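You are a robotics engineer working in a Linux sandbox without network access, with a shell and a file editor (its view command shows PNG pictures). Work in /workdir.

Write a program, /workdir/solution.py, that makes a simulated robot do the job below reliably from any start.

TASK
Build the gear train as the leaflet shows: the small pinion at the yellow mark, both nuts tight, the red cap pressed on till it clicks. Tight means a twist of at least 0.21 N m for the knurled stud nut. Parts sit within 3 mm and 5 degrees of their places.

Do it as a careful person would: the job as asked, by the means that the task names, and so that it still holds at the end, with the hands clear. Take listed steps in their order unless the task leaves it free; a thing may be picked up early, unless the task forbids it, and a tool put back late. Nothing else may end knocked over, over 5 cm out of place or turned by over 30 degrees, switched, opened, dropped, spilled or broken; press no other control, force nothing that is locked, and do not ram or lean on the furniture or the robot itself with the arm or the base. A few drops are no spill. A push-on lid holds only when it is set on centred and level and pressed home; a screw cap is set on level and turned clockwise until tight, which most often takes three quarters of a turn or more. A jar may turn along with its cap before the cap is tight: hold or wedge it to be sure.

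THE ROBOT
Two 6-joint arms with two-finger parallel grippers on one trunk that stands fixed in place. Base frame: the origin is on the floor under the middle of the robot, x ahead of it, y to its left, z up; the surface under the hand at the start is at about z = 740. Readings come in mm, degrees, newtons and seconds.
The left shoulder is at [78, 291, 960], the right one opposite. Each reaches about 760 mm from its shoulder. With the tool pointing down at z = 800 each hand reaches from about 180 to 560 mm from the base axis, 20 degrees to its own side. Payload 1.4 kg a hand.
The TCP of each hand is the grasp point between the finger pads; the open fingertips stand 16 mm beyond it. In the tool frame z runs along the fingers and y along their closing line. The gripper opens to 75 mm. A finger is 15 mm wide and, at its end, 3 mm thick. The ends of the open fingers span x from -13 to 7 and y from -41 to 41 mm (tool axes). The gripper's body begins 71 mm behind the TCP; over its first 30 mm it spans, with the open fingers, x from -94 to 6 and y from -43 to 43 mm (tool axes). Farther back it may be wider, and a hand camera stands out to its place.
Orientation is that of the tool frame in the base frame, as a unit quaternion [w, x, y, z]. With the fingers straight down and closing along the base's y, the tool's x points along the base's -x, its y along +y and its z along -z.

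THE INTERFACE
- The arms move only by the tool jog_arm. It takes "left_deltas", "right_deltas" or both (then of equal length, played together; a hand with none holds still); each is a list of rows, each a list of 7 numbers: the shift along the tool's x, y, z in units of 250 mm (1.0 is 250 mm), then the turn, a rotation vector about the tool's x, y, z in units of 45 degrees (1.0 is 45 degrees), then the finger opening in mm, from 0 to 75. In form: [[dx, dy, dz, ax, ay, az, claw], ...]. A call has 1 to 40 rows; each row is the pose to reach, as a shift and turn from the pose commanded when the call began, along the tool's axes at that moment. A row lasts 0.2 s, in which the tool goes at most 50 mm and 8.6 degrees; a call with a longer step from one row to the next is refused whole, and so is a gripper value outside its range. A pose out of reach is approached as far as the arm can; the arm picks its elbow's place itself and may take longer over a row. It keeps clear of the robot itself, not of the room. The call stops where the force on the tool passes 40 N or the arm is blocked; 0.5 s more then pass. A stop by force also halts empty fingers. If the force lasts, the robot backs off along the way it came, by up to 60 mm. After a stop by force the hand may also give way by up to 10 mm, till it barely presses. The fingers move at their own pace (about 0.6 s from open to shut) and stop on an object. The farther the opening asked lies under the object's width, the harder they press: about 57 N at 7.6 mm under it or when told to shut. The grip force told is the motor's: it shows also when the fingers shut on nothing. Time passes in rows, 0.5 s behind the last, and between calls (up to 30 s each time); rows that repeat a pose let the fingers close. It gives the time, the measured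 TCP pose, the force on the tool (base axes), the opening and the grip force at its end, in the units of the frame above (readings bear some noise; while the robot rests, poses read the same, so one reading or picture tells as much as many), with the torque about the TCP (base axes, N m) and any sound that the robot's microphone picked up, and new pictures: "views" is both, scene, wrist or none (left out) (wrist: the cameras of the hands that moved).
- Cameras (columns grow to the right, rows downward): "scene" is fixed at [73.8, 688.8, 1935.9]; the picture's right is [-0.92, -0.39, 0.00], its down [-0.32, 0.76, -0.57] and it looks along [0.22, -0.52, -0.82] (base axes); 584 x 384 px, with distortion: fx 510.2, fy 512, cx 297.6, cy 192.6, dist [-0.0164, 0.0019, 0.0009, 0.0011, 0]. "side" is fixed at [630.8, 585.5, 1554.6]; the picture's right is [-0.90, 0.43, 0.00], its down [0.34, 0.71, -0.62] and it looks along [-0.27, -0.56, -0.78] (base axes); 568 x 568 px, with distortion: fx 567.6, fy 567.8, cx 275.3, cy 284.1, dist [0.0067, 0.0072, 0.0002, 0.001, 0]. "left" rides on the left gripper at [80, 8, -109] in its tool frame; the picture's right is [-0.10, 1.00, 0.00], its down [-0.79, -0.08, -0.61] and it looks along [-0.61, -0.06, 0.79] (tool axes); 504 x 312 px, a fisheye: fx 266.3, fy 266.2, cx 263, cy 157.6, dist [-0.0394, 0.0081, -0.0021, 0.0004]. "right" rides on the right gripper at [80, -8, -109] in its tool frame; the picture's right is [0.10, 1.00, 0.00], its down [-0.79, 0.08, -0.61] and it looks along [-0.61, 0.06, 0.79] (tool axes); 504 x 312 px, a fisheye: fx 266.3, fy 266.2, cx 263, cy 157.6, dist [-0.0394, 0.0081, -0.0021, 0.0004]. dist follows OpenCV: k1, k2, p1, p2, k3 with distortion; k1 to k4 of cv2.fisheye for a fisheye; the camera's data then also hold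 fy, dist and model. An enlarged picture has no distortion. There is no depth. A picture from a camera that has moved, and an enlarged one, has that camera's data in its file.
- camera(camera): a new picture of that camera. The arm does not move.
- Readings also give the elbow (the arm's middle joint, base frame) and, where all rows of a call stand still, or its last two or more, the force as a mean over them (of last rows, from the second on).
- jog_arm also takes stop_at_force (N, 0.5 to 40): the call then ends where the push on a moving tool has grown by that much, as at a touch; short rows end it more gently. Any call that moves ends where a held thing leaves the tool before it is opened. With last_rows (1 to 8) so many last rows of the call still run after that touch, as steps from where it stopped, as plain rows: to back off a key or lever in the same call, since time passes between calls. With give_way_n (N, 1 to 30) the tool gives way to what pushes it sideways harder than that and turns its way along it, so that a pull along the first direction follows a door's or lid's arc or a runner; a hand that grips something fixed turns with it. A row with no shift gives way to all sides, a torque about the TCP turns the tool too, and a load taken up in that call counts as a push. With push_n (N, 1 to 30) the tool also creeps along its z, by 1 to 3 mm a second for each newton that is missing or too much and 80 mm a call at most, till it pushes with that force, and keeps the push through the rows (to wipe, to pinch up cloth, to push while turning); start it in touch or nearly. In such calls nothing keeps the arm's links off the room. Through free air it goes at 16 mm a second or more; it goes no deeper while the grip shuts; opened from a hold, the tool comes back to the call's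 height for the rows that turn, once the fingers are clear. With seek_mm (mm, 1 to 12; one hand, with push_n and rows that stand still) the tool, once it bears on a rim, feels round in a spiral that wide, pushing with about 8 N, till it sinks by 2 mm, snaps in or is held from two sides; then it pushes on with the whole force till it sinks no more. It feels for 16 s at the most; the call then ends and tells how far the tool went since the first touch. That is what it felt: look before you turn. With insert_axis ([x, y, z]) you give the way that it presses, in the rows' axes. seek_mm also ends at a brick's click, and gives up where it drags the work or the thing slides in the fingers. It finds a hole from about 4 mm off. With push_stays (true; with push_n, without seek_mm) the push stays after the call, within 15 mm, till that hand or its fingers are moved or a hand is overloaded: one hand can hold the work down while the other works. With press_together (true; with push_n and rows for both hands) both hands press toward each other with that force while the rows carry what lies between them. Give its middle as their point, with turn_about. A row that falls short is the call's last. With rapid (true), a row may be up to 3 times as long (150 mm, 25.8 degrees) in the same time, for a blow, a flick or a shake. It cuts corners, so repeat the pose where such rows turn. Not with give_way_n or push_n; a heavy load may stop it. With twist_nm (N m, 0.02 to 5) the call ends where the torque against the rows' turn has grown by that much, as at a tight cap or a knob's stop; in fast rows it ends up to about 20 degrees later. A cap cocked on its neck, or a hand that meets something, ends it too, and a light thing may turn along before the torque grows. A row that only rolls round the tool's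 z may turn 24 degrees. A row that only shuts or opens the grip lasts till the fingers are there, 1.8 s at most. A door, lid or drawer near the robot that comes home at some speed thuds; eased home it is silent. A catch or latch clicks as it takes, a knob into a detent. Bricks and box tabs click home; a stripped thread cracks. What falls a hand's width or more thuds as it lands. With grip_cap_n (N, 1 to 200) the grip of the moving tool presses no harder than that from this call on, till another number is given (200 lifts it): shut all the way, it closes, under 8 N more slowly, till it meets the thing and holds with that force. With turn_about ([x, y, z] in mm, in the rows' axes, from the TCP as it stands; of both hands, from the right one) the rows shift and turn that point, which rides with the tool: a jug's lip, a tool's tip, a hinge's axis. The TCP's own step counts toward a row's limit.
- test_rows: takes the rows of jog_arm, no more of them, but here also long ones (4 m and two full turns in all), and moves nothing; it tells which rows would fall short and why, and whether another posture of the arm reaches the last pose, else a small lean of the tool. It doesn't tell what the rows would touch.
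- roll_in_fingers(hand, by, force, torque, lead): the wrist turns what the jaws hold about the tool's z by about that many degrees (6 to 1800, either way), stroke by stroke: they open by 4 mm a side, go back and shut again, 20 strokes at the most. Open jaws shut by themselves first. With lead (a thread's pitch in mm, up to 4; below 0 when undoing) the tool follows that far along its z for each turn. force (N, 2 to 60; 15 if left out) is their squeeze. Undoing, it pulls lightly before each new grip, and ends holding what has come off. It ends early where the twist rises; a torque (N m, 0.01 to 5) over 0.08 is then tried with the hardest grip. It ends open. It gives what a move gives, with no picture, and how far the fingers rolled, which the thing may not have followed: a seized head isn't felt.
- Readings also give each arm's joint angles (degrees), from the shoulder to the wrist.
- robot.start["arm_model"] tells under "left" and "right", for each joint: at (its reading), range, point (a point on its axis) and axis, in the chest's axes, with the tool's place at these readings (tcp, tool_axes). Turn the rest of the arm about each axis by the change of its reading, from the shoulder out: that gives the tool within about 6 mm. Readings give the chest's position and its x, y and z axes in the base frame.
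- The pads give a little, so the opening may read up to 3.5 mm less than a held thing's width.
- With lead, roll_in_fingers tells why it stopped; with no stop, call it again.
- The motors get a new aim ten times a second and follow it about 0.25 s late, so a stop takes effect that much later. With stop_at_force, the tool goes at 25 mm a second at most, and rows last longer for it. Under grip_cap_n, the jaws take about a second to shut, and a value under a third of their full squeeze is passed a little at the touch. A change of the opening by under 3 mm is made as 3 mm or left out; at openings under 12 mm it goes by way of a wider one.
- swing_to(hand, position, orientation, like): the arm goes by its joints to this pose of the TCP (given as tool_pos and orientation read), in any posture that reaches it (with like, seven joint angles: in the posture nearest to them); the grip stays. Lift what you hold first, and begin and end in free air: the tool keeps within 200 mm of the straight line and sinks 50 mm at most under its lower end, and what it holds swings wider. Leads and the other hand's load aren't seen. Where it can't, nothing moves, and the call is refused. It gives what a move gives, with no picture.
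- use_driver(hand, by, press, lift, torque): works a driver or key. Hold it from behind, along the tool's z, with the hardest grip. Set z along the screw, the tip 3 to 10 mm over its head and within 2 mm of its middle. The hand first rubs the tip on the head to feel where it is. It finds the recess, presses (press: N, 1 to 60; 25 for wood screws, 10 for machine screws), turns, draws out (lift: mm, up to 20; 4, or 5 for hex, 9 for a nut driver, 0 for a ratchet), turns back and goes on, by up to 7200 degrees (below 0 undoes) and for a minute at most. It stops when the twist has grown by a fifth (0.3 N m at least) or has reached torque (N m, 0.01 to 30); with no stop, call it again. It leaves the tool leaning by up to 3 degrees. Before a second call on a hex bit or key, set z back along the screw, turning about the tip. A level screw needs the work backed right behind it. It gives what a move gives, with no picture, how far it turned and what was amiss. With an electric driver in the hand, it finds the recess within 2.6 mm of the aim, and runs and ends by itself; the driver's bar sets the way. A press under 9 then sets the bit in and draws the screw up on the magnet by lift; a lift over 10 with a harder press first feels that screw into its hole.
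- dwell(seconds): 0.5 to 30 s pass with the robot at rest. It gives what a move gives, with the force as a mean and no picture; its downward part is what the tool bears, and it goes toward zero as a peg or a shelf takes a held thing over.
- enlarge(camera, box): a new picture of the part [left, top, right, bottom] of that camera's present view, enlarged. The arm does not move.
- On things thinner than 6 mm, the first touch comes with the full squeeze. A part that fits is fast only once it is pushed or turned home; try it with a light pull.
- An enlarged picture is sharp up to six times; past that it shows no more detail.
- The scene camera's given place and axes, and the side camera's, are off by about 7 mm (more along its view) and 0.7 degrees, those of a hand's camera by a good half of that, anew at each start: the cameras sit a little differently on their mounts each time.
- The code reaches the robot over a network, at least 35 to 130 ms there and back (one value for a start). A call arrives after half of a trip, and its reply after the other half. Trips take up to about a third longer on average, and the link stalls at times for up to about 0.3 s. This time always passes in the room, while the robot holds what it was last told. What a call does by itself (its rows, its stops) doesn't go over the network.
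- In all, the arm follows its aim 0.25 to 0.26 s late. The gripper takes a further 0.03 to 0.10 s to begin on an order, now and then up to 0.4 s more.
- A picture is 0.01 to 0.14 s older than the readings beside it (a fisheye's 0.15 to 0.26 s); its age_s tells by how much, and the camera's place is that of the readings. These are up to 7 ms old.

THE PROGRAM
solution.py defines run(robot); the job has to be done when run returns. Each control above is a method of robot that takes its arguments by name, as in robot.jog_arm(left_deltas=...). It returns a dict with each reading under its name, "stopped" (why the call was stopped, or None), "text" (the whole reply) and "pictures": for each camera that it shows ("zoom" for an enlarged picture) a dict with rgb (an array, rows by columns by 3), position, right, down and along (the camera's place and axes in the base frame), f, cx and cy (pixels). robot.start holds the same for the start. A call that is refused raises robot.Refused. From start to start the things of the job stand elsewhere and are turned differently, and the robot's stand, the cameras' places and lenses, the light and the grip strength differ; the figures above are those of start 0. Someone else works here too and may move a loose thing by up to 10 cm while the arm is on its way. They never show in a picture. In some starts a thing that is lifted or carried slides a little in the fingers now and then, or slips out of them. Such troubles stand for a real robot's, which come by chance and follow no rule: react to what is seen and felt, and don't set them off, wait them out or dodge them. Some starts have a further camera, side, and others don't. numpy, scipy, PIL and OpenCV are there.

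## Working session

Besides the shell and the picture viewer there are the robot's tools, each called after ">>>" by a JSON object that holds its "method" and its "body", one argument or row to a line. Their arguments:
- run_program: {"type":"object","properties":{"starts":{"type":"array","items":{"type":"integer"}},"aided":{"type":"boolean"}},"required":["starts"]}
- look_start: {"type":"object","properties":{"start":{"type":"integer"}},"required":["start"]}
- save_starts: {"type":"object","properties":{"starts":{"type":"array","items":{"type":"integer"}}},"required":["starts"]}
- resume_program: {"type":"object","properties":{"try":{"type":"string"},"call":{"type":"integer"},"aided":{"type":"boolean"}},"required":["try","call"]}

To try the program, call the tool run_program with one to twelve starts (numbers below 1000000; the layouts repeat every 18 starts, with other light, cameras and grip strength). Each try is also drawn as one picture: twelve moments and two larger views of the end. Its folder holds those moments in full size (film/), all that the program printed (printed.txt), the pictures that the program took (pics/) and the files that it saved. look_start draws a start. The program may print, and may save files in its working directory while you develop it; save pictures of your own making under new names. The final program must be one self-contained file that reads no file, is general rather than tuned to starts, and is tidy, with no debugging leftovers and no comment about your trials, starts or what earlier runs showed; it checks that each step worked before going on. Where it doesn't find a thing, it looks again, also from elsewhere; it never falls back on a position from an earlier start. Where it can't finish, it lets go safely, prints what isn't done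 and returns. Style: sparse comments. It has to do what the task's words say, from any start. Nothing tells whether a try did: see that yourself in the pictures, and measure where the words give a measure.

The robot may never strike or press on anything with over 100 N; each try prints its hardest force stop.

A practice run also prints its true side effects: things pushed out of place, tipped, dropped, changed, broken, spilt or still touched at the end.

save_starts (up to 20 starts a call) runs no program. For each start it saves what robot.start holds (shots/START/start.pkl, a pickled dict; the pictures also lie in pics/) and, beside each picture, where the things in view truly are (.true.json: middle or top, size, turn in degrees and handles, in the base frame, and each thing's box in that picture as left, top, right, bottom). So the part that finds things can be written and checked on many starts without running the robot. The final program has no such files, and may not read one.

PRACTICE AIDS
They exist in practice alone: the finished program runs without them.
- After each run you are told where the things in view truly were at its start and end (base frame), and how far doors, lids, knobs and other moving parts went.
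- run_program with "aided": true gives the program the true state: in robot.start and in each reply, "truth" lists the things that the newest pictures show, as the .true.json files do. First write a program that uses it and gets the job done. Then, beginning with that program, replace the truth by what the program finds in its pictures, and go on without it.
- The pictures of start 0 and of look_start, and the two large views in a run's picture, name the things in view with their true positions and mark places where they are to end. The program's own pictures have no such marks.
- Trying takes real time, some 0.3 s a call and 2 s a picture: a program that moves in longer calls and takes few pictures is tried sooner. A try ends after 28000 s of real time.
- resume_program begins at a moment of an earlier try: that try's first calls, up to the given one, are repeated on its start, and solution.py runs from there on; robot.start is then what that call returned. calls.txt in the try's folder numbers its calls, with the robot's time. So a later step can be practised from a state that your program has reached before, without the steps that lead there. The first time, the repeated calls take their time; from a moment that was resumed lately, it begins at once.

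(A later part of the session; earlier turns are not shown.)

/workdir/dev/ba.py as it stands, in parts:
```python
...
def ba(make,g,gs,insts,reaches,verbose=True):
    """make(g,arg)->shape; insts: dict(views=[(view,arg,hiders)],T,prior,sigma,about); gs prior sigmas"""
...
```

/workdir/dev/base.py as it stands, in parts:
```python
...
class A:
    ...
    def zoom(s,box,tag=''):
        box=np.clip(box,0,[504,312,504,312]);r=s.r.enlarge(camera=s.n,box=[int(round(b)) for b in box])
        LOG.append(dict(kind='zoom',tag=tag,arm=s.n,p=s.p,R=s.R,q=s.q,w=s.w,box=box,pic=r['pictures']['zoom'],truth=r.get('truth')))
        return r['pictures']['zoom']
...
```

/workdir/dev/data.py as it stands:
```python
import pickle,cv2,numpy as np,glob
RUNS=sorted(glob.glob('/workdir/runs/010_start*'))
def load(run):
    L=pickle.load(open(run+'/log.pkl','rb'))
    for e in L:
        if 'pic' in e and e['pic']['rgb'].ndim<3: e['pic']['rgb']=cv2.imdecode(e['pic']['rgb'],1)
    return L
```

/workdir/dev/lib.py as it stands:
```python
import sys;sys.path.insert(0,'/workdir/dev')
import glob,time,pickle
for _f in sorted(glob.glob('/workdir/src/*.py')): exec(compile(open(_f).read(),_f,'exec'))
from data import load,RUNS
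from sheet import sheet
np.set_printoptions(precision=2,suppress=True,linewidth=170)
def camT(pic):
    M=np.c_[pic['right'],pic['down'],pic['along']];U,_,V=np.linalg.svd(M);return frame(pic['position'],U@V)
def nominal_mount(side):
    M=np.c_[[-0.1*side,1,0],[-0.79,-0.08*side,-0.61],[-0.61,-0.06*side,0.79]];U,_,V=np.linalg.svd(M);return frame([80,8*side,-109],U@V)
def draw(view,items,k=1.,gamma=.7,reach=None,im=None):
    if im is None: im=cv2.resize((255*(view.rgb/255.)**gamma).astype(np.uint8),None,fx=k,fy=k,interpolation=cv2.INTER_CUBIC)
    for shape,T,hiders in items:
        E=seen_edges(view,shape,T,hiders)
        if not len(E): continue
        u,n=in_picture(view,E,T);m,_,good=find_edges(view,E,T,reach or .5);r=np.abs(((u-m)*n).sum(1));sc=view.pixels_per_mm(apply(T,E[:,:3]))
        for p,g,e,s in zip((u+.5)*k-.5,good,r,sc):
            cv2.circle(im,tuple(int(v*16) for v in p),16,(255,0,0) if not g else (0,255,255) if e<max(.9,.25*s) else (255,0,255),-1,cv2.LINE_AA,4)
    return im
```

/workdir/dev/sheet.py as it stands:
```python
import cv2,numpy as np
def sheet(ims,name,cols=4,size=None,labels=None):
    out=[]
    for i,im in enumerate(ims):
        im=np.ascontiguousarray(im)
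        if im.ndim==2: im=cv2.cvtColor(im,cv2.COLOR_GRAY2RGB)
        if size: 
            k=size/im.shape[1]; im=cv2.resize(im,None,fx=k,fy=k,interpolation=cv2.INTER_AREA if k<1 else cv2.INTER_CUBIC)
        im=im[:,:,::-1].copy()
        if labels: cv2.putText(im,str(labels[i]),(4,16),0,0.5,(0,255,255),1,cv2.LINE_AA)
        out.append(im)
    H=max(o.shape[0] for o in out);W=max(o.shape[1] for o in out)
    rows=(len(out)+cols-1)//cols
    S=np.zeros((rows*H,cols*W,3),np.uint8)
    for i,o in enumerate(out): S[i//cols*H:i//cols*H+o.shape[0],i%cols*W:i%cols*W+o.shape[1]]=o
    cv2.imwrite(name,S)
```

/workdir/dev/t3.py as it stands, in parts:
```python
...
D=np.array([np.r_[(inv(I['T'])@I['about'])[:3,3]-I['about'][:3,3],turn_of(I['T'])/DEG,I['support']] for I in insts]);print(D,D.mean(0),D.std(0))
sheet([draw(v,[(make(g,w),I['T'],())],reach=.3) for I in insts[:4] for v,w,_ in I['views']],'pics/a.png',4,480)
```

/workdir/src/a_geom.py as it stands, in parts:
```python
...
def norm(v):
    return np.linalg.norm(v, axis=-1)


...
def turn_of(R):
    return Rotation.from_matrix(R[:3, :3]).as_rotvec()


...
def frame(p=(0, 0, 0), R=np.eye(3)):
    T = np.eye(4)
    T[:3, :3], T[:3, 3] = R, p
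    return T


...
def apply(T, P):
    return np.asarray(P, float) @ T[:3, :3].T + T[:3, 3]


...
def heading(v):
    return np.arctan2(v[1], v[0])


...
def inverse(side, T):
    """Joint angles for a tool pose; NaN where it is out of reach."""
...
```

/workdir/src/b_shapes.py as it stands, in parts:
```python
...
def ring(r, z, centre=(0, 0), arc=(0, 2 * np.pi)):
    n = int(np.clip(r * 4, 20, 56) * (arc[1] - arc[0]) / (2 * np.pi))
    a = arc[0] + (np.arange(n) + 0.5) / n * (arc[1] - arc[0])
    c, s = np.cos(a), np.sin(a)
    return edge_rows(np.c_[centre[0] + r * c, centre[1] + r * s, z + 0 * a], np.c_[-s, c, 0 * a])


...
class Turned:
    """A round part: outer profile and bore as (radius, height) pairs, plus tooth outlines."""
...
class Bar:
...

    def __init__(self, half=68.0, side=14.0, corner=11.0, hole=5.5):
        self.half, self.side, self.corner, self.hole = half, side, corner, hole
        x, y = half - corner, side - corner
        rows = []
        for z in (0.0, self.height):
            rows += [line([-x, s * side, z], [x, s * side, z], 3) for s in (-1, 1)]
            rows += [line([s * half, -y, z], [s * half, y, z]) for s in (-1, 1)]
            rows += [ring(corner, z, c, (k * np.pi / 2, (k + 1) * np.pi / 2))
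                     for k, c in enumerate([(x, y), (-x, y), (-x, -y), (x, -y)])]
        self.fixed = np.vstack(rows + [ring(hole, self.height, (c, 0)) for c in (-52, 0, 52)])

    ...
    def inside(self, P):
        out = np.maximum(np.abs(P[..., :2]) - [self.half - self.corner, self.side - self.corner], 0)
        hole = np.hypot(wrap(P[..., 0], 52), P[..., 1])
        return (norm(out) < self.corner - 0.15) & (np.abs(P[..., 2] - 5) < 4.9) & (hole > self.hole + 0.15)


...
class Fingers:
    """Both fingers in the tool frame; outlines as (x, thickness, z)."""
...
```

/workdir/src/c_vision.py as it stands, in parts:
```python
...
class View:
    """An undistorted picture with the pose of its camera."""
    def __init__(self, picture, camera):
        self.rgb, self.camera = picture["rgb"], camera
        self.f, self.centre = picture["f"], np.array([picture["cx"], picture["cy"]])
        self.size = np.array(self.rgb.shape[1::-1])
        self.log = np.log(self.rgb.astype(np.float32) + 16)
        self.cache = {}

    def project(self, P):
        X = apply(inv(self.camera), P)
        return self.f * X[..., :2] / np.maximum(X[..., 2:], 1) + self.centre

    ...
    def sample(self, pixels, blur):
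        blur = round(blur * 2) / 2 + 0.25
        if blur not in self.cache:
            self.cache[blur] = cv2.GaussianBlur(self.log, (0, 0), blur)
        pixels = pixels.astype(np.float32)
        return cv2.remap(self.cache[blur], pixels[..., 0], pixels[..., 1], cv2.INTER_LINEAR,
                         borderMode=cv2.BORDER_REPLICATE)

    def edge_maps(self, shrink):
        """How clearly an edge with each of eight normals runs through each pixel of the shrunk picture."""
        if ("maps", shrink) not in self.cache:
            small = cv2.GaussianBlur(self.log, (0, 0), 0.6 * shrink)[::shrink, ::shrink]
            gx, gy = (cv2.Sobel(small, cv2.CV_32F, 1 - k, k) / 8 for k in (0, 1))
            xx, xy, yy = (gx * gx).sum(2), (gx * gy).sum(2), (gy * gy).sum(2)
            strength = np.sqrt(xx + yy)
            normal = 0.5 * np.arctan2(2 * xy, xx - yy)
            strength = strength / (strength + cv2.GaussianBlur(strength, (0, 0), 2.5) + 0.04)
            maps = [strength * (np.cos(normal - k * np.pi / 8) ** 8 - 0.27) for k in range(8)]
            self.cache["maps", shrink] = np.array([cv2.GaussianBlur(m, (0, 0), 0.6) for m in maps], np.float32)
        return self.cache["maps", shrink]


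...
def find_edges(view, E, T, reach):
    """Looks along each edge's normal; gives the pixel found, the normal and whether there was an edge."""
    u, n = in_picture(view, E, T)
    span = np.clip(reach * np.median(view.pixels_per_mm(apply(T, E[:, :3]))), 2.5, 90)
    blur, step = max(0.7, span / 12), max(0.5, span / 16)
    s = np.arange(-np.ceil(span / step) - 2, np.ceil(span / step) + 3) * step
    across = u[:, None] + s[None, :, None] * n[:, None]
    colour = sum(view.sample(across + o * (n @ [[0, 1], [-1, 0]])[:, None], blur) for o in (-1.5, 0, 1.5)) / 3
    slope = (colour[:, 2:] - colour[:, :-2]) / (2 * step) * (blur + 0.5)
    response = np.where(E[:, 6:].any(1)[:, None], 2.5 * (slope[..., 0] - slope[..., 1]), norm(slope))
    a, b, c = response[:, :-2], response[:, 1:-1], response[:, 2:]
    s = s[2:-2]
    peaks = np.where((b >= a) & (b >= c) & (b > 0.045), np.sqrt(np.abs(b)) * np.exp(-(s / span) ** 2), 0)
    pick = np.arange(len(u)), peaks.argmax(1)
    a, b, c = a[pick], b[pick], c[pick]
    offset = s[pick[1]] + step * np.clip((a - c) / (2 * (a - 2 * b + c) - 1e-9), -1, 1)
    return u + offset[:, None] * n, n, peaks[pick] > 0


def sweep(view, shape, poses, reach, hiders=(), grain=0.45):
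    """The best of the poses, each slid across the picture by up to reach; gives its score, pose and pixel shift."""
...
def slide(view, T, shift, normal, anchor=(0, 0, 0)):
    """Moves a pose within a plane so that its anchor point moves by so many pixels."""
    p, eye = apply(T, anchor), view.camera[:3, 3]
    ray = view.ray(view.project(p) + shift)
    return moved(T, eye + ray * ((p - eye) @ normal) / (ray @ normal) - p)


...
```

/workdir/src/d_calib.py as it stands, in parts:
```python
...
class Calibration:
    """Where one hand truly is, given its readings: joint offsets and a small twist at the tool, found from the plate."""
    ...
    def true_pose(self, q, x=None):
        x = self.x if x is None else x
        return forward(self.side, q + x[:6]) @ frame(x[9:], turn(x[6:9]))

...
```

```bash
cd /workdir; cat > dev/t7.py <<'E'
from ba import *
MOUNT=pickle.load(open('dev/mount.pkl','rb'));CAL=pickle.load(open('dev/cal.pkl','rb'))
def views(tags,runs=RUNS):
  for r in runs:
    L=load(r);k=r[-2:]
    for e in L:
        if e['kind']=='zoom' and e['tag'] in tags:
            side=1 if e['arm']=='left' else -1;c=Calibration(side);c.x=CAL[k][0 if side==1 else 1]
            G=CAL[k][3]@inv(CAL[k][2]);G[2,3]=0
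            tool=G@c.true_pose(inverse(side,frame(e['p'],e['R'])))
            yield k,e,View(e['pic'],tool@MOUNT[k,side]),[(Fingers(e['w']),tool)],L[0]['truth']
def bush(g,_=0):
    rb,ct,rf,hf,cf,R=g
    return Turned([(13,0),(13,hf),(R,hf+.01),(R,42-ct),(R-ct,42)],[(rb,0),(rb,42)],[(rb,42),(R-ct,42),(R,42-ct),(R,hf),(13-cf,hf),(13,hf-cf),(13,rf)],[(R,hf+1,40)])
def pinion(g,_=0):
    rb,c=g[:2]
    return Turned([(g[2],0),(g[2],12)],[(rb+c,0),(rb,c),(rb,12-c),(rb+c,12)],[(rb,12-c),(rb+c,12),(rb,c)],(),[(16,12,*g[2:6])])
def spacer(h):
    def f(g,_=0):
        rb,c,co,cb=g
        return Turned([(12.5-cb,0),(12.5,cb),(12.5,h-co),(12.5-co,h)],[(rb+c,0),(rb,c),(rb,h-c),(rb+c,h)],[(rb,h-c),(rb+c,h),(12.5-co,h),(12.5,h-co),(12.5,cb),(rb,c)],[(12.5,1.5,h-1.5)])
    return f
def nut(g,_=0):
    rb,c,rt,r2,z2,rk,zk=g
    return Turned([(10,0),(10,zk-.5),(rk,zk),(rk,z2-.5),(r2,z2),(rt,18)],[(rb,0),(rb,18-c),(rb+c,18)],[(rb,18-c),(rb+c,18),(rt,18),(r2,z2),(rk,zk)],[(rk,zk+1,16)])
def double(g,_=0):
    rb,c=g[:2]
    return Turned([(g[6],0),(g[6],12),(g[2]+2,12.01),(g[2]+2,34),(g[2],37)],[(rb,0),(rb,37-c),(rb+c,37)],[(rb,37-c),(rb+c,37)],(),[(16,37,*g[2:6]),(36,g[10],*g[6:10])])
def brass(g,_=0):
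    rb,c,R,co=g[:4]
    return Turned([(g[4],0),(g[4],12),(R,12.01),(R,24-co),(R-co,24)],[(rb,0),(rb,24-c),(rb+c,24)],[(rb,24-c),(rb+c,24),(R-co,24),(R,24-co),(R,g[8])],[(R,13,22.5)],[(36,g[8],*g[4:8])])
def cap(g,_=0):
    rt,r2,z2,rk,zk=g
    return Turned([(rk,0),(rk,z2-.5),(r2,z2),(rt,16)],[(-1,0),(-1,16)],[(rt,16),(r2,z2),(rk,zk)],[(rk,1,13)])
def bar(g,_=0): return Bar(*g)
M={'bronze gear bush':(bush,[5.2,1,.4,3,.5,8],[.5,.5,.5,.5,.3,.1]),
'small pinion':(pinion,[8.2,1,13.5,1.7,16.8,.3],[.3,.5,.5,.5,1,.5]),
'short spacer':(spacer(13),[8.4,1,1,.5],[.5,.5,.5,.5]),'long spacer':(spacer(25),[8.4,1,1,.5],[.5,.5,.5,.5]),
'knurled stud nut':(nut,[5.2,1,12.6,13.4,17.2,13.8,6.5],[.5,.5,.5,.5,.5,.2,2]),
'double gear':(double,[8.2,1,13.5,1.7,16.8,.3,33.5,2,36.8,.3,12],[.3,.5,.5,.5,1,.5,.5,.5,1,.5,.3]),
'brass gear':(brass,[8.2,1,16,1,33.5,2,36.8,.3,12],[.3,.5,1,.5,.5,.5,1,.5,.3]),
'red dust cap':(cap,[7,9,14,9.3,.3],[1,1,1,.2,.5]),'orange tie bar':(bar,[68,14,11,5.5],[.5,.5,2,.5])}
if __name__=='__main__':
  ALL=list(views(M));ims=[];RES={}
  for tag,(make,g,gs) in M.items():
    sh=make(np.array(g,float));insts=[]
    for k,e,v,hid,truth in ALL:
        if e['tag']!=tag: continue
        P0=frame([*e['P'][:2],TABLE])
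        turns=np.arange(0,np.pi,2*DEG) if tag.endswith('bar') else np.arange(5)*sh.pitch/5 if sh.pitch else [0]
        sc,T,sft=sweep(v,sh,[frame(P0[:3,3]+UP*dz,rot(2,a)) for a in turns for dz in ((0,) if len(turns)>10 else (-4,0,4))],14,hid)
        T=slide(v,T,sft,UP,UP*sh.height*.7);sig=[.7,.7,10 if sh.period else .01,20,20,2.5]
        pr=lambda T:frame([*T[:2,3],TABLE],T[:3,:3])
        f=Fit([v],sh,T,sig,[1.2,.8,.5],hid,prior=pr(T))
        if tag=='double gear':
            f=max((Fit([v],sh,f.pose@frame(R=rot(2,j*10*DEG)),sig,[.8,.5],hid,prior=pr(T)@frame(R=rot(2,j*10*DEG))) for j in range(9)),key=lambda f:f.support);T=f.pose
        insts.append(dict(views=[(v,0,hid)],T=f.pose,prior=pr(frame(T[:3,3],rot(2,heading(T[:,0])))),sigma=sig,about=frame(T[:3,3]),support=f.support,sc=sc,P0=P0))
        v.cache={}
    good=[I for I in insts if I['sc']>.09]
    g,sd=ba(make,g,gs,good,[.8,.6,.5,.4,.4,.3,.3],False);RES[tag]=g
    D=np.array([np.r_[I['T'][:3,3]-I['P0'][:3,3],turn_of(frame(R=I['T'][:3,:3]@rot(2,-heading(I['T'][:,0]))))[:2]/DEG] for I in good])
    print(tag,len(good),len(insts),g,'\n  score',np.percentile([I['sc'] for I in insts],[0,10,50]),'sup',np.percentile([I['support'] for I in good],[0,10,50]),'err',D.mean(0),D.std(0))
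    for I in good[1:3]:
        v,_,hid=I['views'][0];im=draw(v,[(make(g),I['T'],hid)],1.5,reach=.3);c=(v.project(apply(I['T'],UP*sh.height/2))*1.5).astype(int).clip(190,756-190);ims.append(im[c[1]-190:c[1]+190,c[0]-190:c[0]+190])
    for I in insts: I['views'][0][0].cache={}
  sheet(ims,'pics/a.png',5);pickle.dump(RES,open('dev/parts.pkl','wb'))
E
time python dev/t7.py
```

```text
bronze gear bush 30 30 [5.18 0.99 0.62 3.92 0.66 7.92] 
  score [0.24 0.26 0.27] sup [0.73 0.83 0.92] err [-0.52  1.9  -1.57  0.22 -0.22] [2.5  2.65 1.9  0.38 0.29]
small pinion 12 12 [ 8.09  1.04 13.33  1.47 16.41  0.08] 
  score [0.22 0.22 0.23] sup [0.91 0.93 0.95] err [-0.87  1.21 -0.5   0.08 -0.15] [2.94 1.26 1.05 0.12 0.18]
short spacer 12 12 [8.18 1.03 0.65 0.55] 
  score [0.25 0.25 0.28] sup [0.89 0.9  0.93] err [ 0.1   2.09 -1.83  0.3   0.05] [1.79 2.44 1.82 0.19 0.19]
long spacer 12 12 [8.16 1.04 0.65 0.52] 
  score [0.26 0.27 0.28] sup [0.87 0.89 0.92] err [-0.11  0.61 -2.12  0.18 -0.04] [2.36 1.95 1.93 0.32 0.17]
knurled stud nut 24 24 [ 5.23  1.04 12.61 13.41 17.63 13.81  6.87] 
  score [0.18 0.21 0.24] sup [0.83 0.86 0.89] err [-1.22  1.73  0.12  0.23 -0.02] [2.77 2.63 2.15 0.12 0.17]
double gear 11 11 [ 8.05  1.06 13.36  1.5  16.47  0.11 33.22  1.71 36.17  0.02 12.18] 
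  score [0.17 0.2  0.21] sup [0.39 0.84 0.92] err [-3.85 -2.21 -0.5  -0.06  0.23] [4.4  1.13 2.55 0.2  0.41]
brass gear 11 11 [ 8.13  0.87 15.67  0.77 33.17  1.7  36.17  0.02 12.57] 
  score [0.16 0.2  0.23] sup [0.59 0.62 0.66] err [-5.38 -2.68 -0.43 -0.4   0.35] [4.88 1.96 2.52 0.27 0.33]
red dust cap 12 12 [ 6.98  8.99 13.92  9.28  0.9 ] 
  score [0.22 0.24 0.26] sup [0.65 0.67 0.8 ] err [-3.63 -2.82 -0.16  0.   -0.04] [4.3  2.81 0.98 0.09 0.12]
orange tie bar 11 11 [67.98 14.02 11.3   5.5 ] 
  score [0.2  0.21 0.23] sup [0.28 0.28 0.64] err [-3.5  -3.82 -1.05 -0.11 -0.13] [3.72 4.29 1.21 0.38 0.37]
real	0m18.040s
user	0m17.814s
sys	0m0.400s
```

View /workdir/pics/a.png

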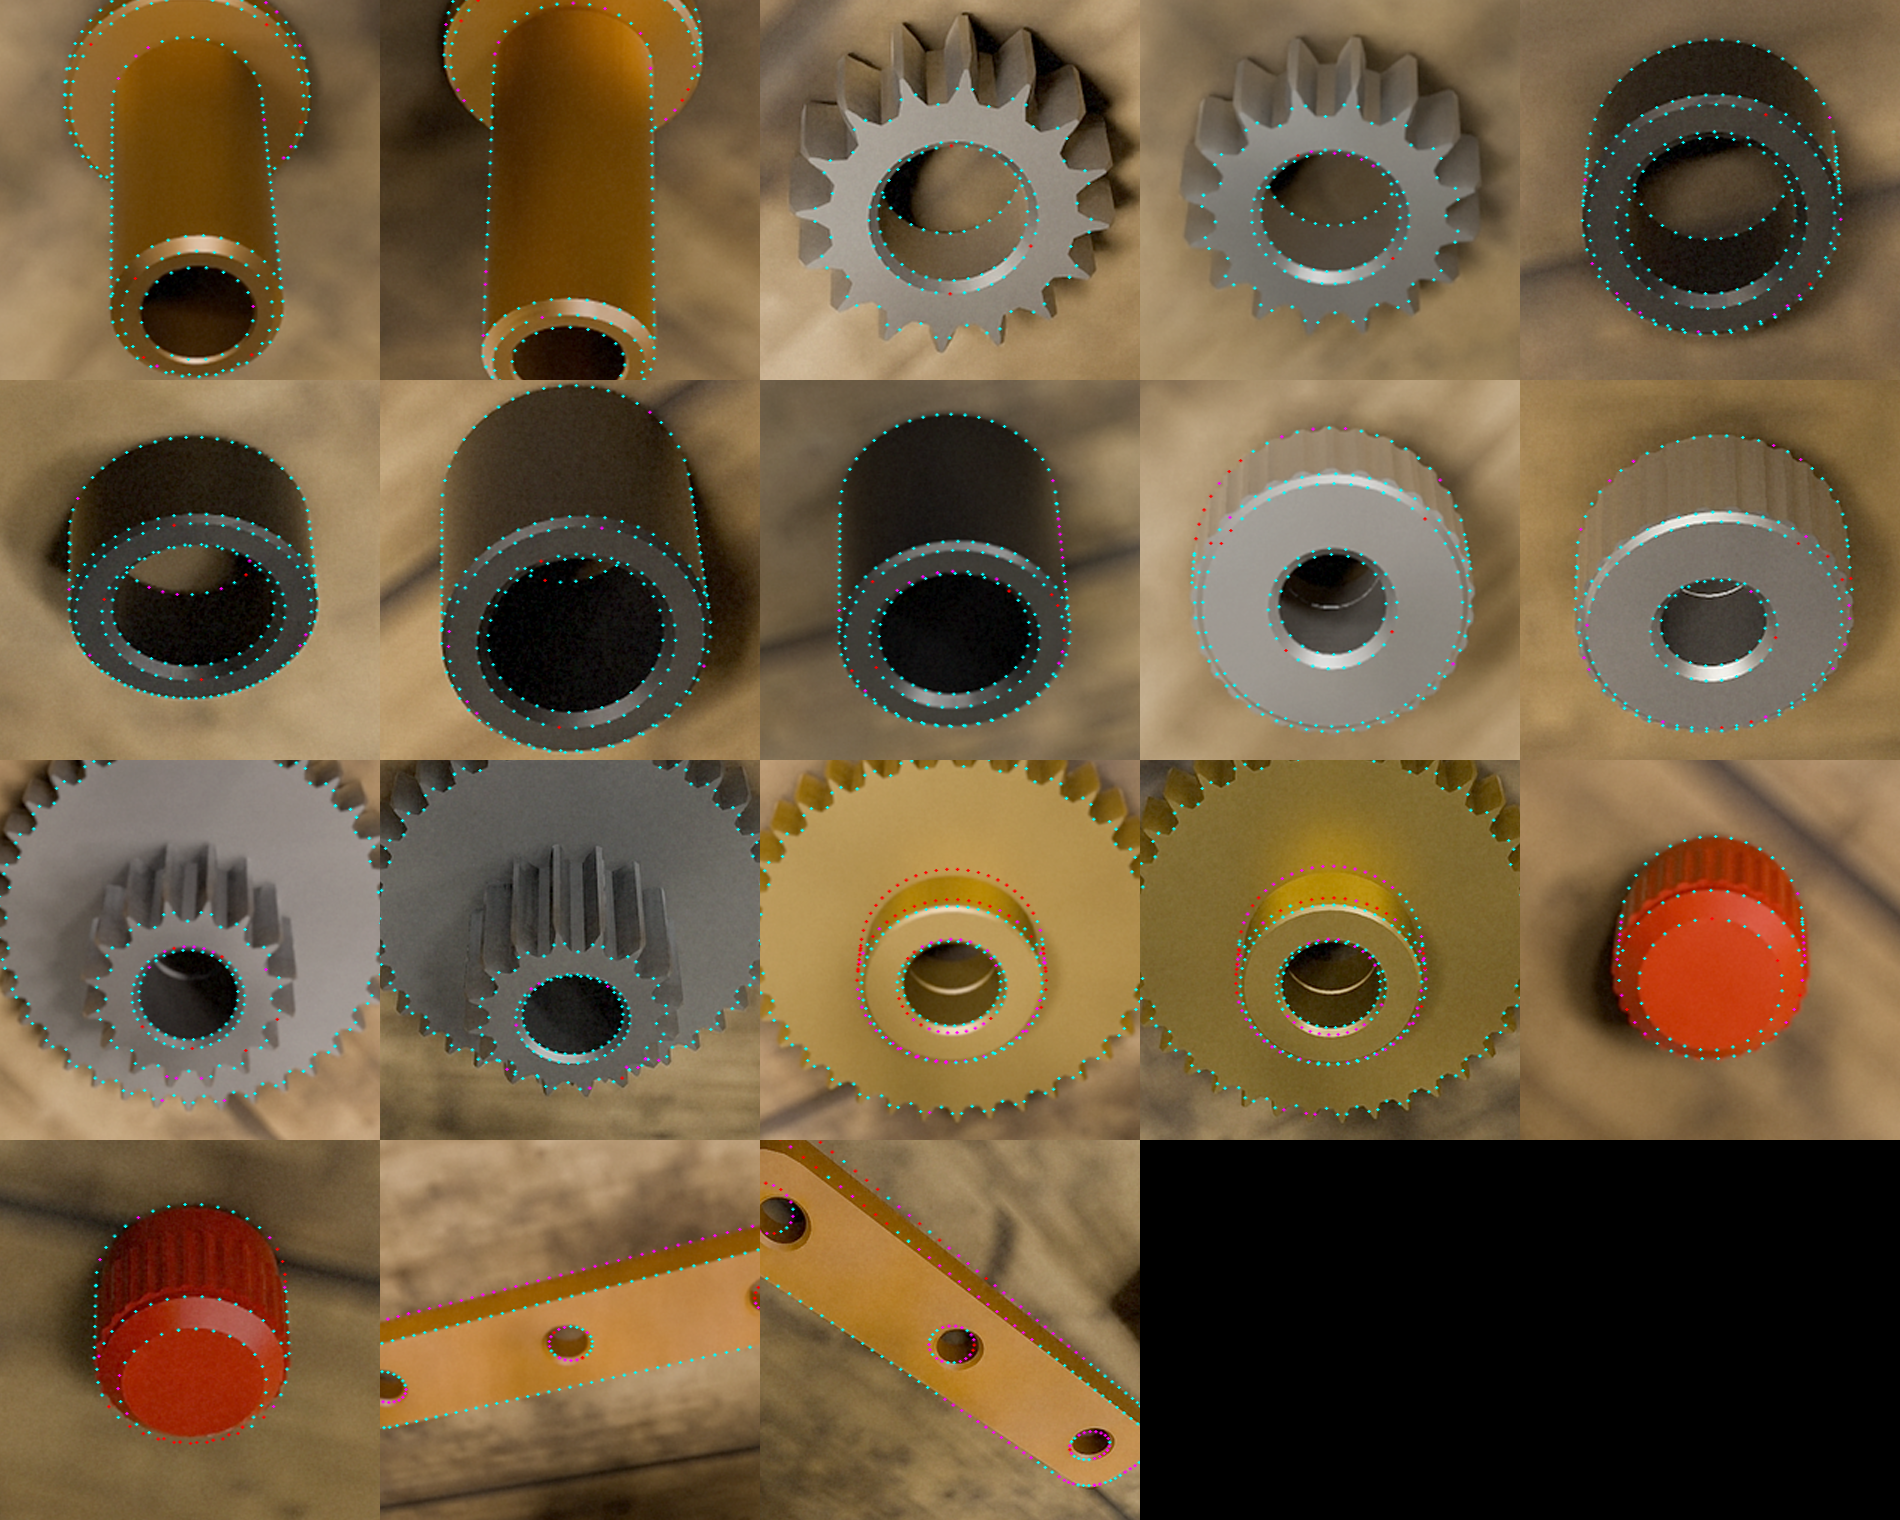

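```bash
cd /workdir; python - <<'E'
s=open('src/c_vision.py').read()
s=s.replace("""        self.log = np.log(self.rgb.astype(np.float32) + 16)
""","""        self.light = self.rgb.astype(np.float32) + 16
""").replace("cv2.GaussianBlur(self.log, (0, 0), blur)","cv2.GaussianBlur(self.light, (0, 0), blur)").replace("small = cv2.GaussianBlur(self.log, (0, 0), 0.6 * shrink)[::shrink, ::shrink]","small = np.log(cv2.GaussianBlur(self.light, (0, 0), 0.6 * shrink)[::shrink, ::shrink])")
s=s.replace("""    slope = (colour[:, 2:] - colour[:, :-2]) / (2 * step) * (blur + 0.5)
    response = np.where(E[:, 6:].any(1)[:, None], 2.5 * (slope[..., 0] - slope[..., 1]), norm(slope))
""","""    redness = np.log(colour[..., 0] / colour[..., 1])
    contrast = norm((colour[:, 2:] - colour[:, :-2]) / colour.mean(1, keepdims=True))
    response = np.where(E[:, 6:].any(1)[:, None], 2.5 * (redness[:, 2:] - redness[:, :-2]), contrast)
    response *= (blur + 0.5) / (2 * step)
""")
open('src/c_vision.py','w').write(s)
s=open('src/b_shapes.py').read()
s=s.replace("hole=5.5):","hole=5.5, chamfer=1.0):").replace("""        self.fixed = np.vstack(rows + [ring(hole, self.height, (c, 0)) for c in (-52, 0, 52)])""","""        for c in (-52, 0, 52):
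            rows += [ring(hole + chamfer, self.height, (c, 0)), ring(hole, self.height - chamfer, (c, 0)), ring(hole, chamfer, (c, 0))]
        self.fixed = np.vstack(rows)""").replace("self.corner, self.hole = half, side, corner, hole","self.corner, self.hole, self.chamfer = half, side, corner, hole, chamfer").replace("(hole > self.hole + 0.15)","(hole > self.hole + 0.15 + np.maximum(np.abs(P[..., 2] - 5) - 5 + self.chamfer, 0))")
open('src/b_shapes.py','w').write(s)
s=open('dev/t7.py').read()
s=s.replace("[8.2,1,16,1,33.5,2,36.8,.3,12]","[8.1,1,15,.7,33.2,1.7,36.2,.05,12]").replace("[68,14,11,5.5],[.5,.5,2,.5]","[68,14,11.3,5.3,1],[.3,.3,2,.5,.5]").replace("((0,) if len(turns)>10 else (-4,0,4))","((-3,2) if len(turns)>10 else (-4,0,4))").replace("[1.2,.8,.5]","[2,1.2,.8,.5] if tag.endswith('bar') else [1.2,.8,.5]").replace("[5.2,1,.4,3,.5,8]","[5.2,1,.6,4,.6,7.9]")
s=s.replace("for I in good[1:3]:","for I in good[1:5] if tag[0] in 'o' or tag[:3]=='bra' else []:").replace("'pics/a.png',5","'pics/a.png',4")
s=s.replace("    for I in insts: I['views'][0][0].cache={}","    print('  ',' '.join('%s:%.1f'%(k,I['T'][2,3]-740) for I,k in zip(insts,[k for k,e,*_ in ALL if e['tag']==tag])))\n    for I in insts: I['views'][0][0].cache={}")
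open('dev/t7.py','w').write(s)
E
time python dev/t7.py
```

```text
bronze gear bush 30 30 [5.36 1.   0.08 4.02 0.64 7.94] 
  score [0.24 0.26 0.28] sup [0.85 0.9  0.93] err [-0.6   1.87 -1.52  0.26 -0.14] [2.45 2.72 1.97 0.39 0.29]
   18:0.3 18:-0.5 18:2.9 19:-0.5 19:-1.3 20:-4.2 20:-3.8 20:-0.6 21:-1.9 21:1.5 23:-4.3 23:-4.3 24:-0.0 24:-1.6 24:-1.0 25:-2.5 25:-1.8 25:2.6 26:-0.8 26:-1.3 27:-1.8 27:-0.3 29:-2.4 29:0.3 29:-1.9 30:-2.3 30:-5.5 30:-4.5 31:-2.8 31:-1.2
small pinion 12 12 [ 8.11  1.02 13.32  1.46 16.4   0.08] 
  score [0.22 0.22 0.23] sup [0.92 0.93 0.95] err [-0.84  1.19 -0.56  0.07 -0.15] [2.95 1.26 1.05 0.13 0.19]
   18:0.4 19:-0.5 20:-1.0 21:-0.4 23:-2.4 24:-0.8 25:-1.1 26:0.3 27:1.2 29:-0.3 30:-2.5 31:0.5
short spacer 12 12 [8.19 1.02 0.63 0.5 ] 
  score [0.25 0.25 0.28] sup [0.88 0.89 0.93] err [ 0.05  2.09 -1.75  0.34  0.09] [1.78 2.44 1.81 0.19 0.2 ]
   18:-1.4 19:-0.1 20:-0.3 21:2.0 23:-5.1 24:-1.9 25:-3.5 26:-1.5 27:-0.5 29:-2.7 30:-2.7 31:-3.5
long spacer 12 12 [8.18 1.03 0.63 0.47] 
  score [0.26 0.27 0.28] sup [0.87 0.9  0.92] err [-0.15  0.6  -2.08  0.19 -0.02] [2.32 1.94 1.92 0.32 0.17]
   18:-2.5 19:-2.3 20:-1.1 21:-4.4 23:-4.4 24:0.6 25:-1.0 26:-1.4 27:1.9 29:-2.6 30:-3.5 31:-4.5
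knurled stud nut 24 24 [ 5.25  1.02 12.61 13.38 17.64 13.79  6.88] 
  score [0.18 0.21 0.23] sup [0.83 0.86 0.88] err [-1.24  1.73  0.12  0.22 -0.04] [2.77 2.63 2.22 0.12 0.2 ]
   18:0.9 18:2.0 19:0.2 19:-0.4 20:1.8 20:6.7 21:-0.9 21:0.7 23:-2.5 23:-5.0 24:0.9 24:1.7 25:-0.5 25:-3.0 26:0.8 26:0.5 27:2.0 27:0.5 29:0.4 29:-0.7 30:-1.2 30:-3.4 31:1.1 31:0.3
double gear 11 11 [ 8.08  1.03 13.37  1.49 16.44  0.1  33.21  1.7  36.15  0.01 12.17] 
  score [0.17 0.2  0.21] sup [0.52 0.58 0.89] err [-3.94 -2.21 -0.46 -0.05  0.22] [4.47 1.13 2.37 0.21 0.37]
   18:1.5 19:-2.7 20:-0.2 21:3.0 23:-3.1 24:-0.2 25:0.4 26:1.9 29:1.8 30:-2.9 31:-4.6
brass gear 11 11 [ 8.08  1.03 14.83  0.65 33.14  1.66 36.13  0.02 12.12] 
  score [0.21 0.22 0.25] sup [0.83 0.84 0.88] err [-5.38 -2.7   0.03 -0.41  0.36] [4.88 1.94 2.55 0.25 0.34]
   18:1.1 19:0.5 20:-5.2 21:2.5 24:0.8 25:1.7 26:2.7 27:1.7 29:1.1 30:-2.8 31:-3.9
red dust cap 12 12 [ 6.98  8.99 13.98  9.28  0.76] 
  score [0.22 0.24 0.25] sup [0.65 0.68 0.84] err [-3.63 -2.85 -0.14 -0.02 -0.05] [4.31 2.82 1.02 0.11 0.09]
   18:0.3 19:-0.3 20:-0.6 21:0.1 23:-1.9 24:0.9 25:0.8 26:1.7 27:0.7 29:-1.1 30:-1.0 31:-1.2
orange tie bar 11 11 [68.01 14.01 12.28  5.31  1.26] 
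  score [0.2  0.2  0.23] sup [0.47 0.57 0.86] err [-2.75 -3.14 -1.84 -0.16  0.14] [2.71 3.1  2.99 0.4  0.51]
   18:-0.1 19:-3.7 20:-0.9 21:1.3 23:-4.4 24:-1.2 25:0.6 27:0.7 29:1.3 30:-7.6 31:-6.2
real	0m22.129s
user	0m21.929s
sys	0m0.404s
```

View /workdir/pics/a.png

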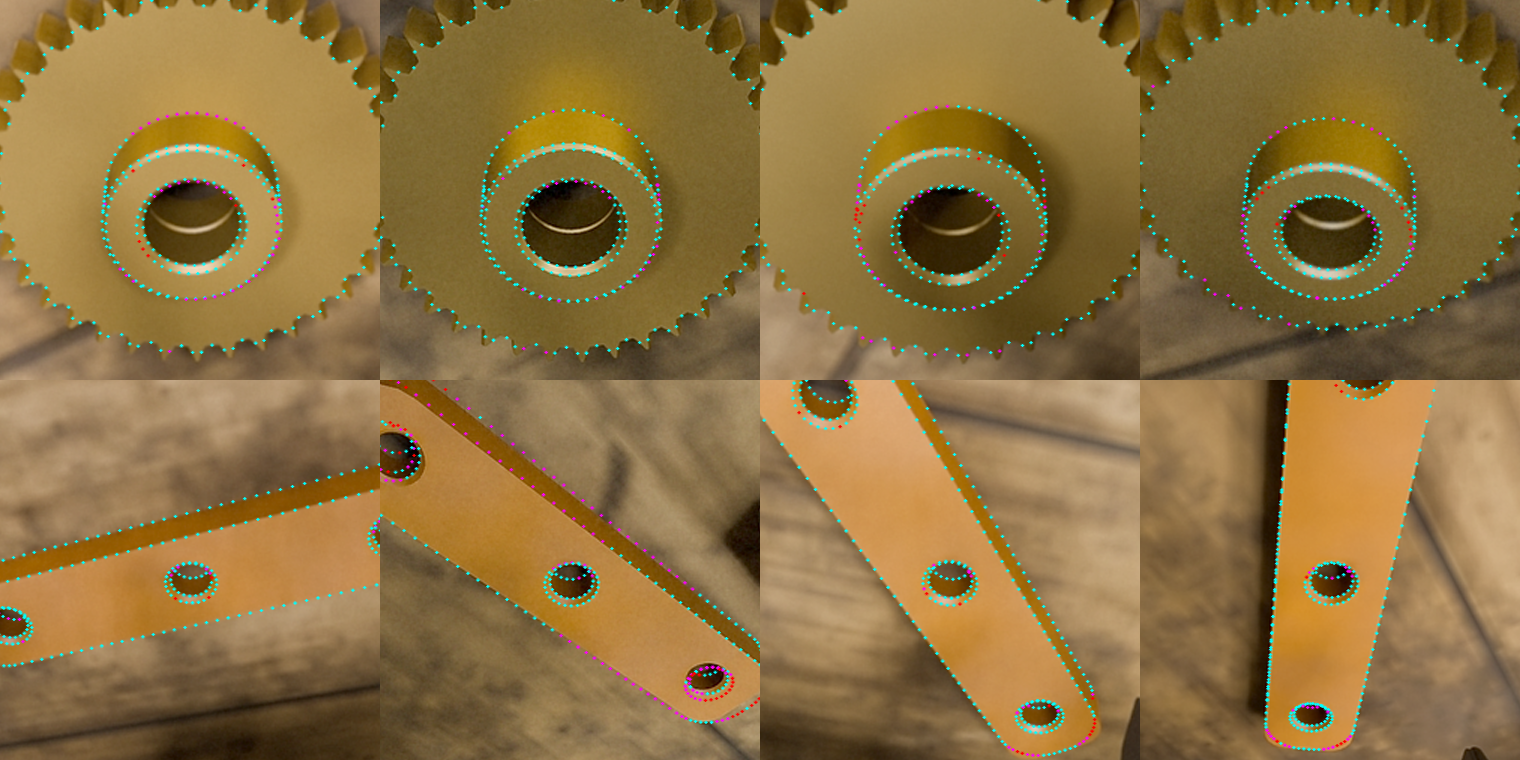

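```bash
cd /workdir; cat > dev/t8.py <<'E'
from t7 import *
ims=[]
for k,e,v,hid,truth in views(['orange tie bar']):
    t=[t for t in truth if 'bar' in t['name']][0]
    T=frame([*t['centre'][:2],750],rot(2,t['yaw']*DEG))
    x,y=np.meshgrid(np.arange(-85,85,.3),np.arange(25,-25,-.3));u=v.project(apply(T,np.dstack([x,y,0*x]))).astype(np.float32)
    ims.append(cv2.remap((255*(v.rgb/255.)**.7).astype(np.uint8),u[...,0],u[...,1],cv2.INTER_CUBIC));print(k,t['yaw'],end='; ')
sheet(ims,'pics/a.png',3)
E
python dev/t8.py; ls runs/00[2-6]*/pics | head -60; ls pics
```

```text
18 94.0; 19 -87.0; 20 -82.0; 21 -139.0; 23 -126.0; 24 9.0; 25 71.0; 27 152.0; 29 -76.0; 30 90.0; 31 -79.0; runs/002_start17/pics:
000_left.json
000_left.png
000_right.json
000_right.png
000_scene.json
000_scene.png
000_side.json
000_side.png
001_zoom.json
001_zoom.png
002_zoom.json
002_zoom.png
003_zoom.json
003_zoom.png
004_zoom.json
004_zoom.png
005_zoom.json
005_zoom.png
006_zoom.json
006_zoom.png

runs/003_start17/pics:
000_left.json
000_left.png
000_right.json
000_right.png
000_scene.json
000_scene.png
000_side.json
000_side.png
003_left.json
003_left.png
004_zoom.json
004_zoom.png
005_zoom.json
005_zoom.png
006_zoom.json
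006_zoom.png
007_zoom.json
007_zoom.png
008_zoom.json
008_zoom.png
072_left.json
072_left.png
073_zoom.json
073_zoom.png
076_left.json
076_left.png
077_zoom.json
077_zoom.png

runs/004_start17/pics:
000_left.json
000_left.png
000_right.json
000_right.png
000_scene.json
000_scene.png
000_side.json
a.png
scenes0.png
scenes1.png
```

View /workdir/pics/a.png

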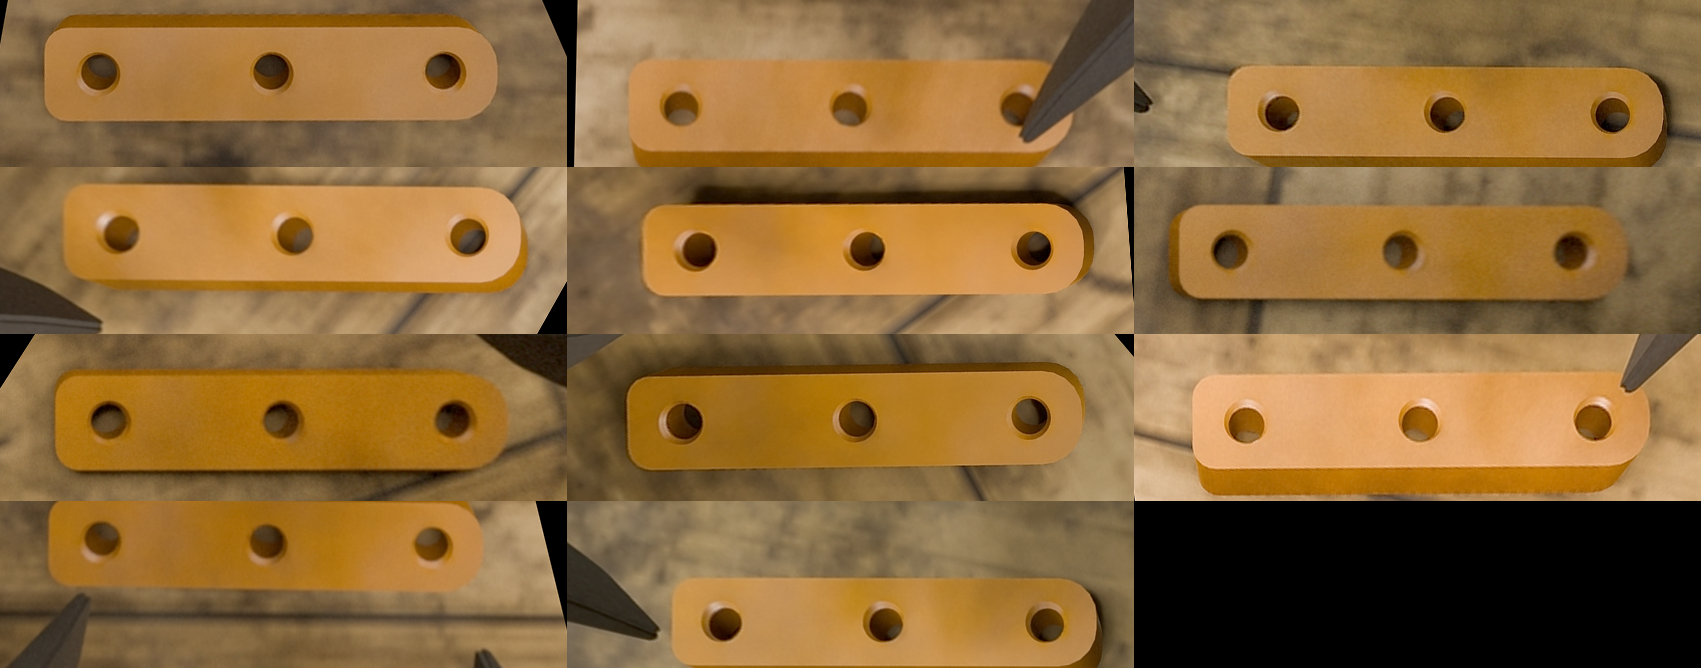

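```bash
cd /workdir; python -c "
import sys;sys.path.insert(0,'dev')
import cv2,glob
from sheet import sheet
fs=sorted(glob.glob('runs/002_start17/pics/*zoom.png'))+sorted(glob.glob('runs/003_start17/pics/*zoom.png'))
sheet([cv2.imread(f)[:,:,::-1] for f in fs],'pics/a.png',7,200,[f[5:8]+f[-12:-9] for f in fs])
"
```

```text
(no output)
```

View /workdir/pics/a.png

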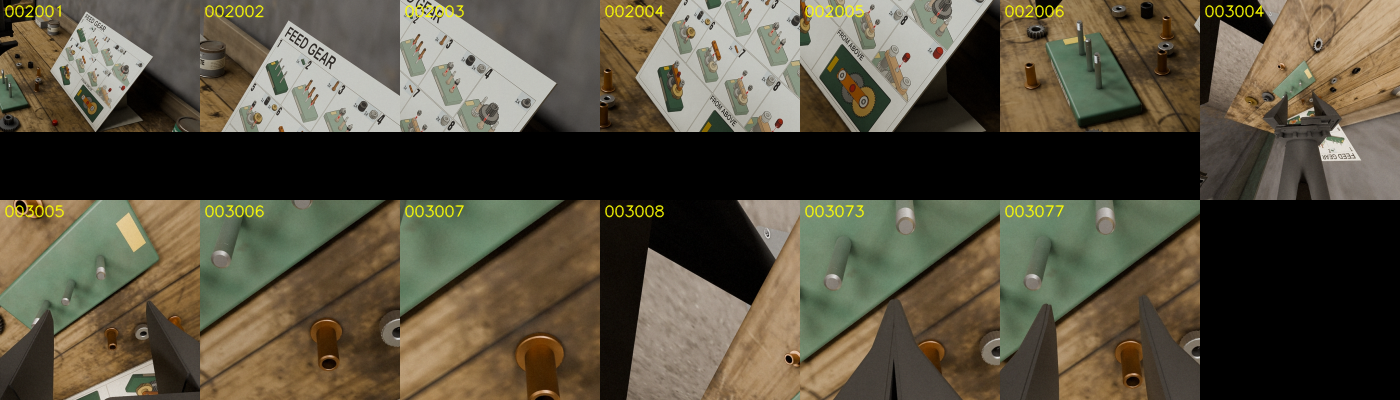

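```bash
cd /workdir; python -c "
import sys;sys.path.insert(0,'dev')
from data import *;from sheet import sheet
L=load(RUNS[0]);S=[e for e in L if e['kind']=='zoom' and e['tag']=='survey']
a=S[6]['pic']['rgb'][270:430,80:320][::-1,::-1]
b=cv2.imread('runs/002_start17/pics/005_zoom.png')[:,:,::-1]
c=cv2.imread('runs/002_start17/pics/004_zoom.png')[:,:,::-1]
sheet([a,b[120:384,0:396],c[60:324,150:546],c[100:300,60:360]],'pics/a.png',2,800)
"
```

```text
(no output)
```

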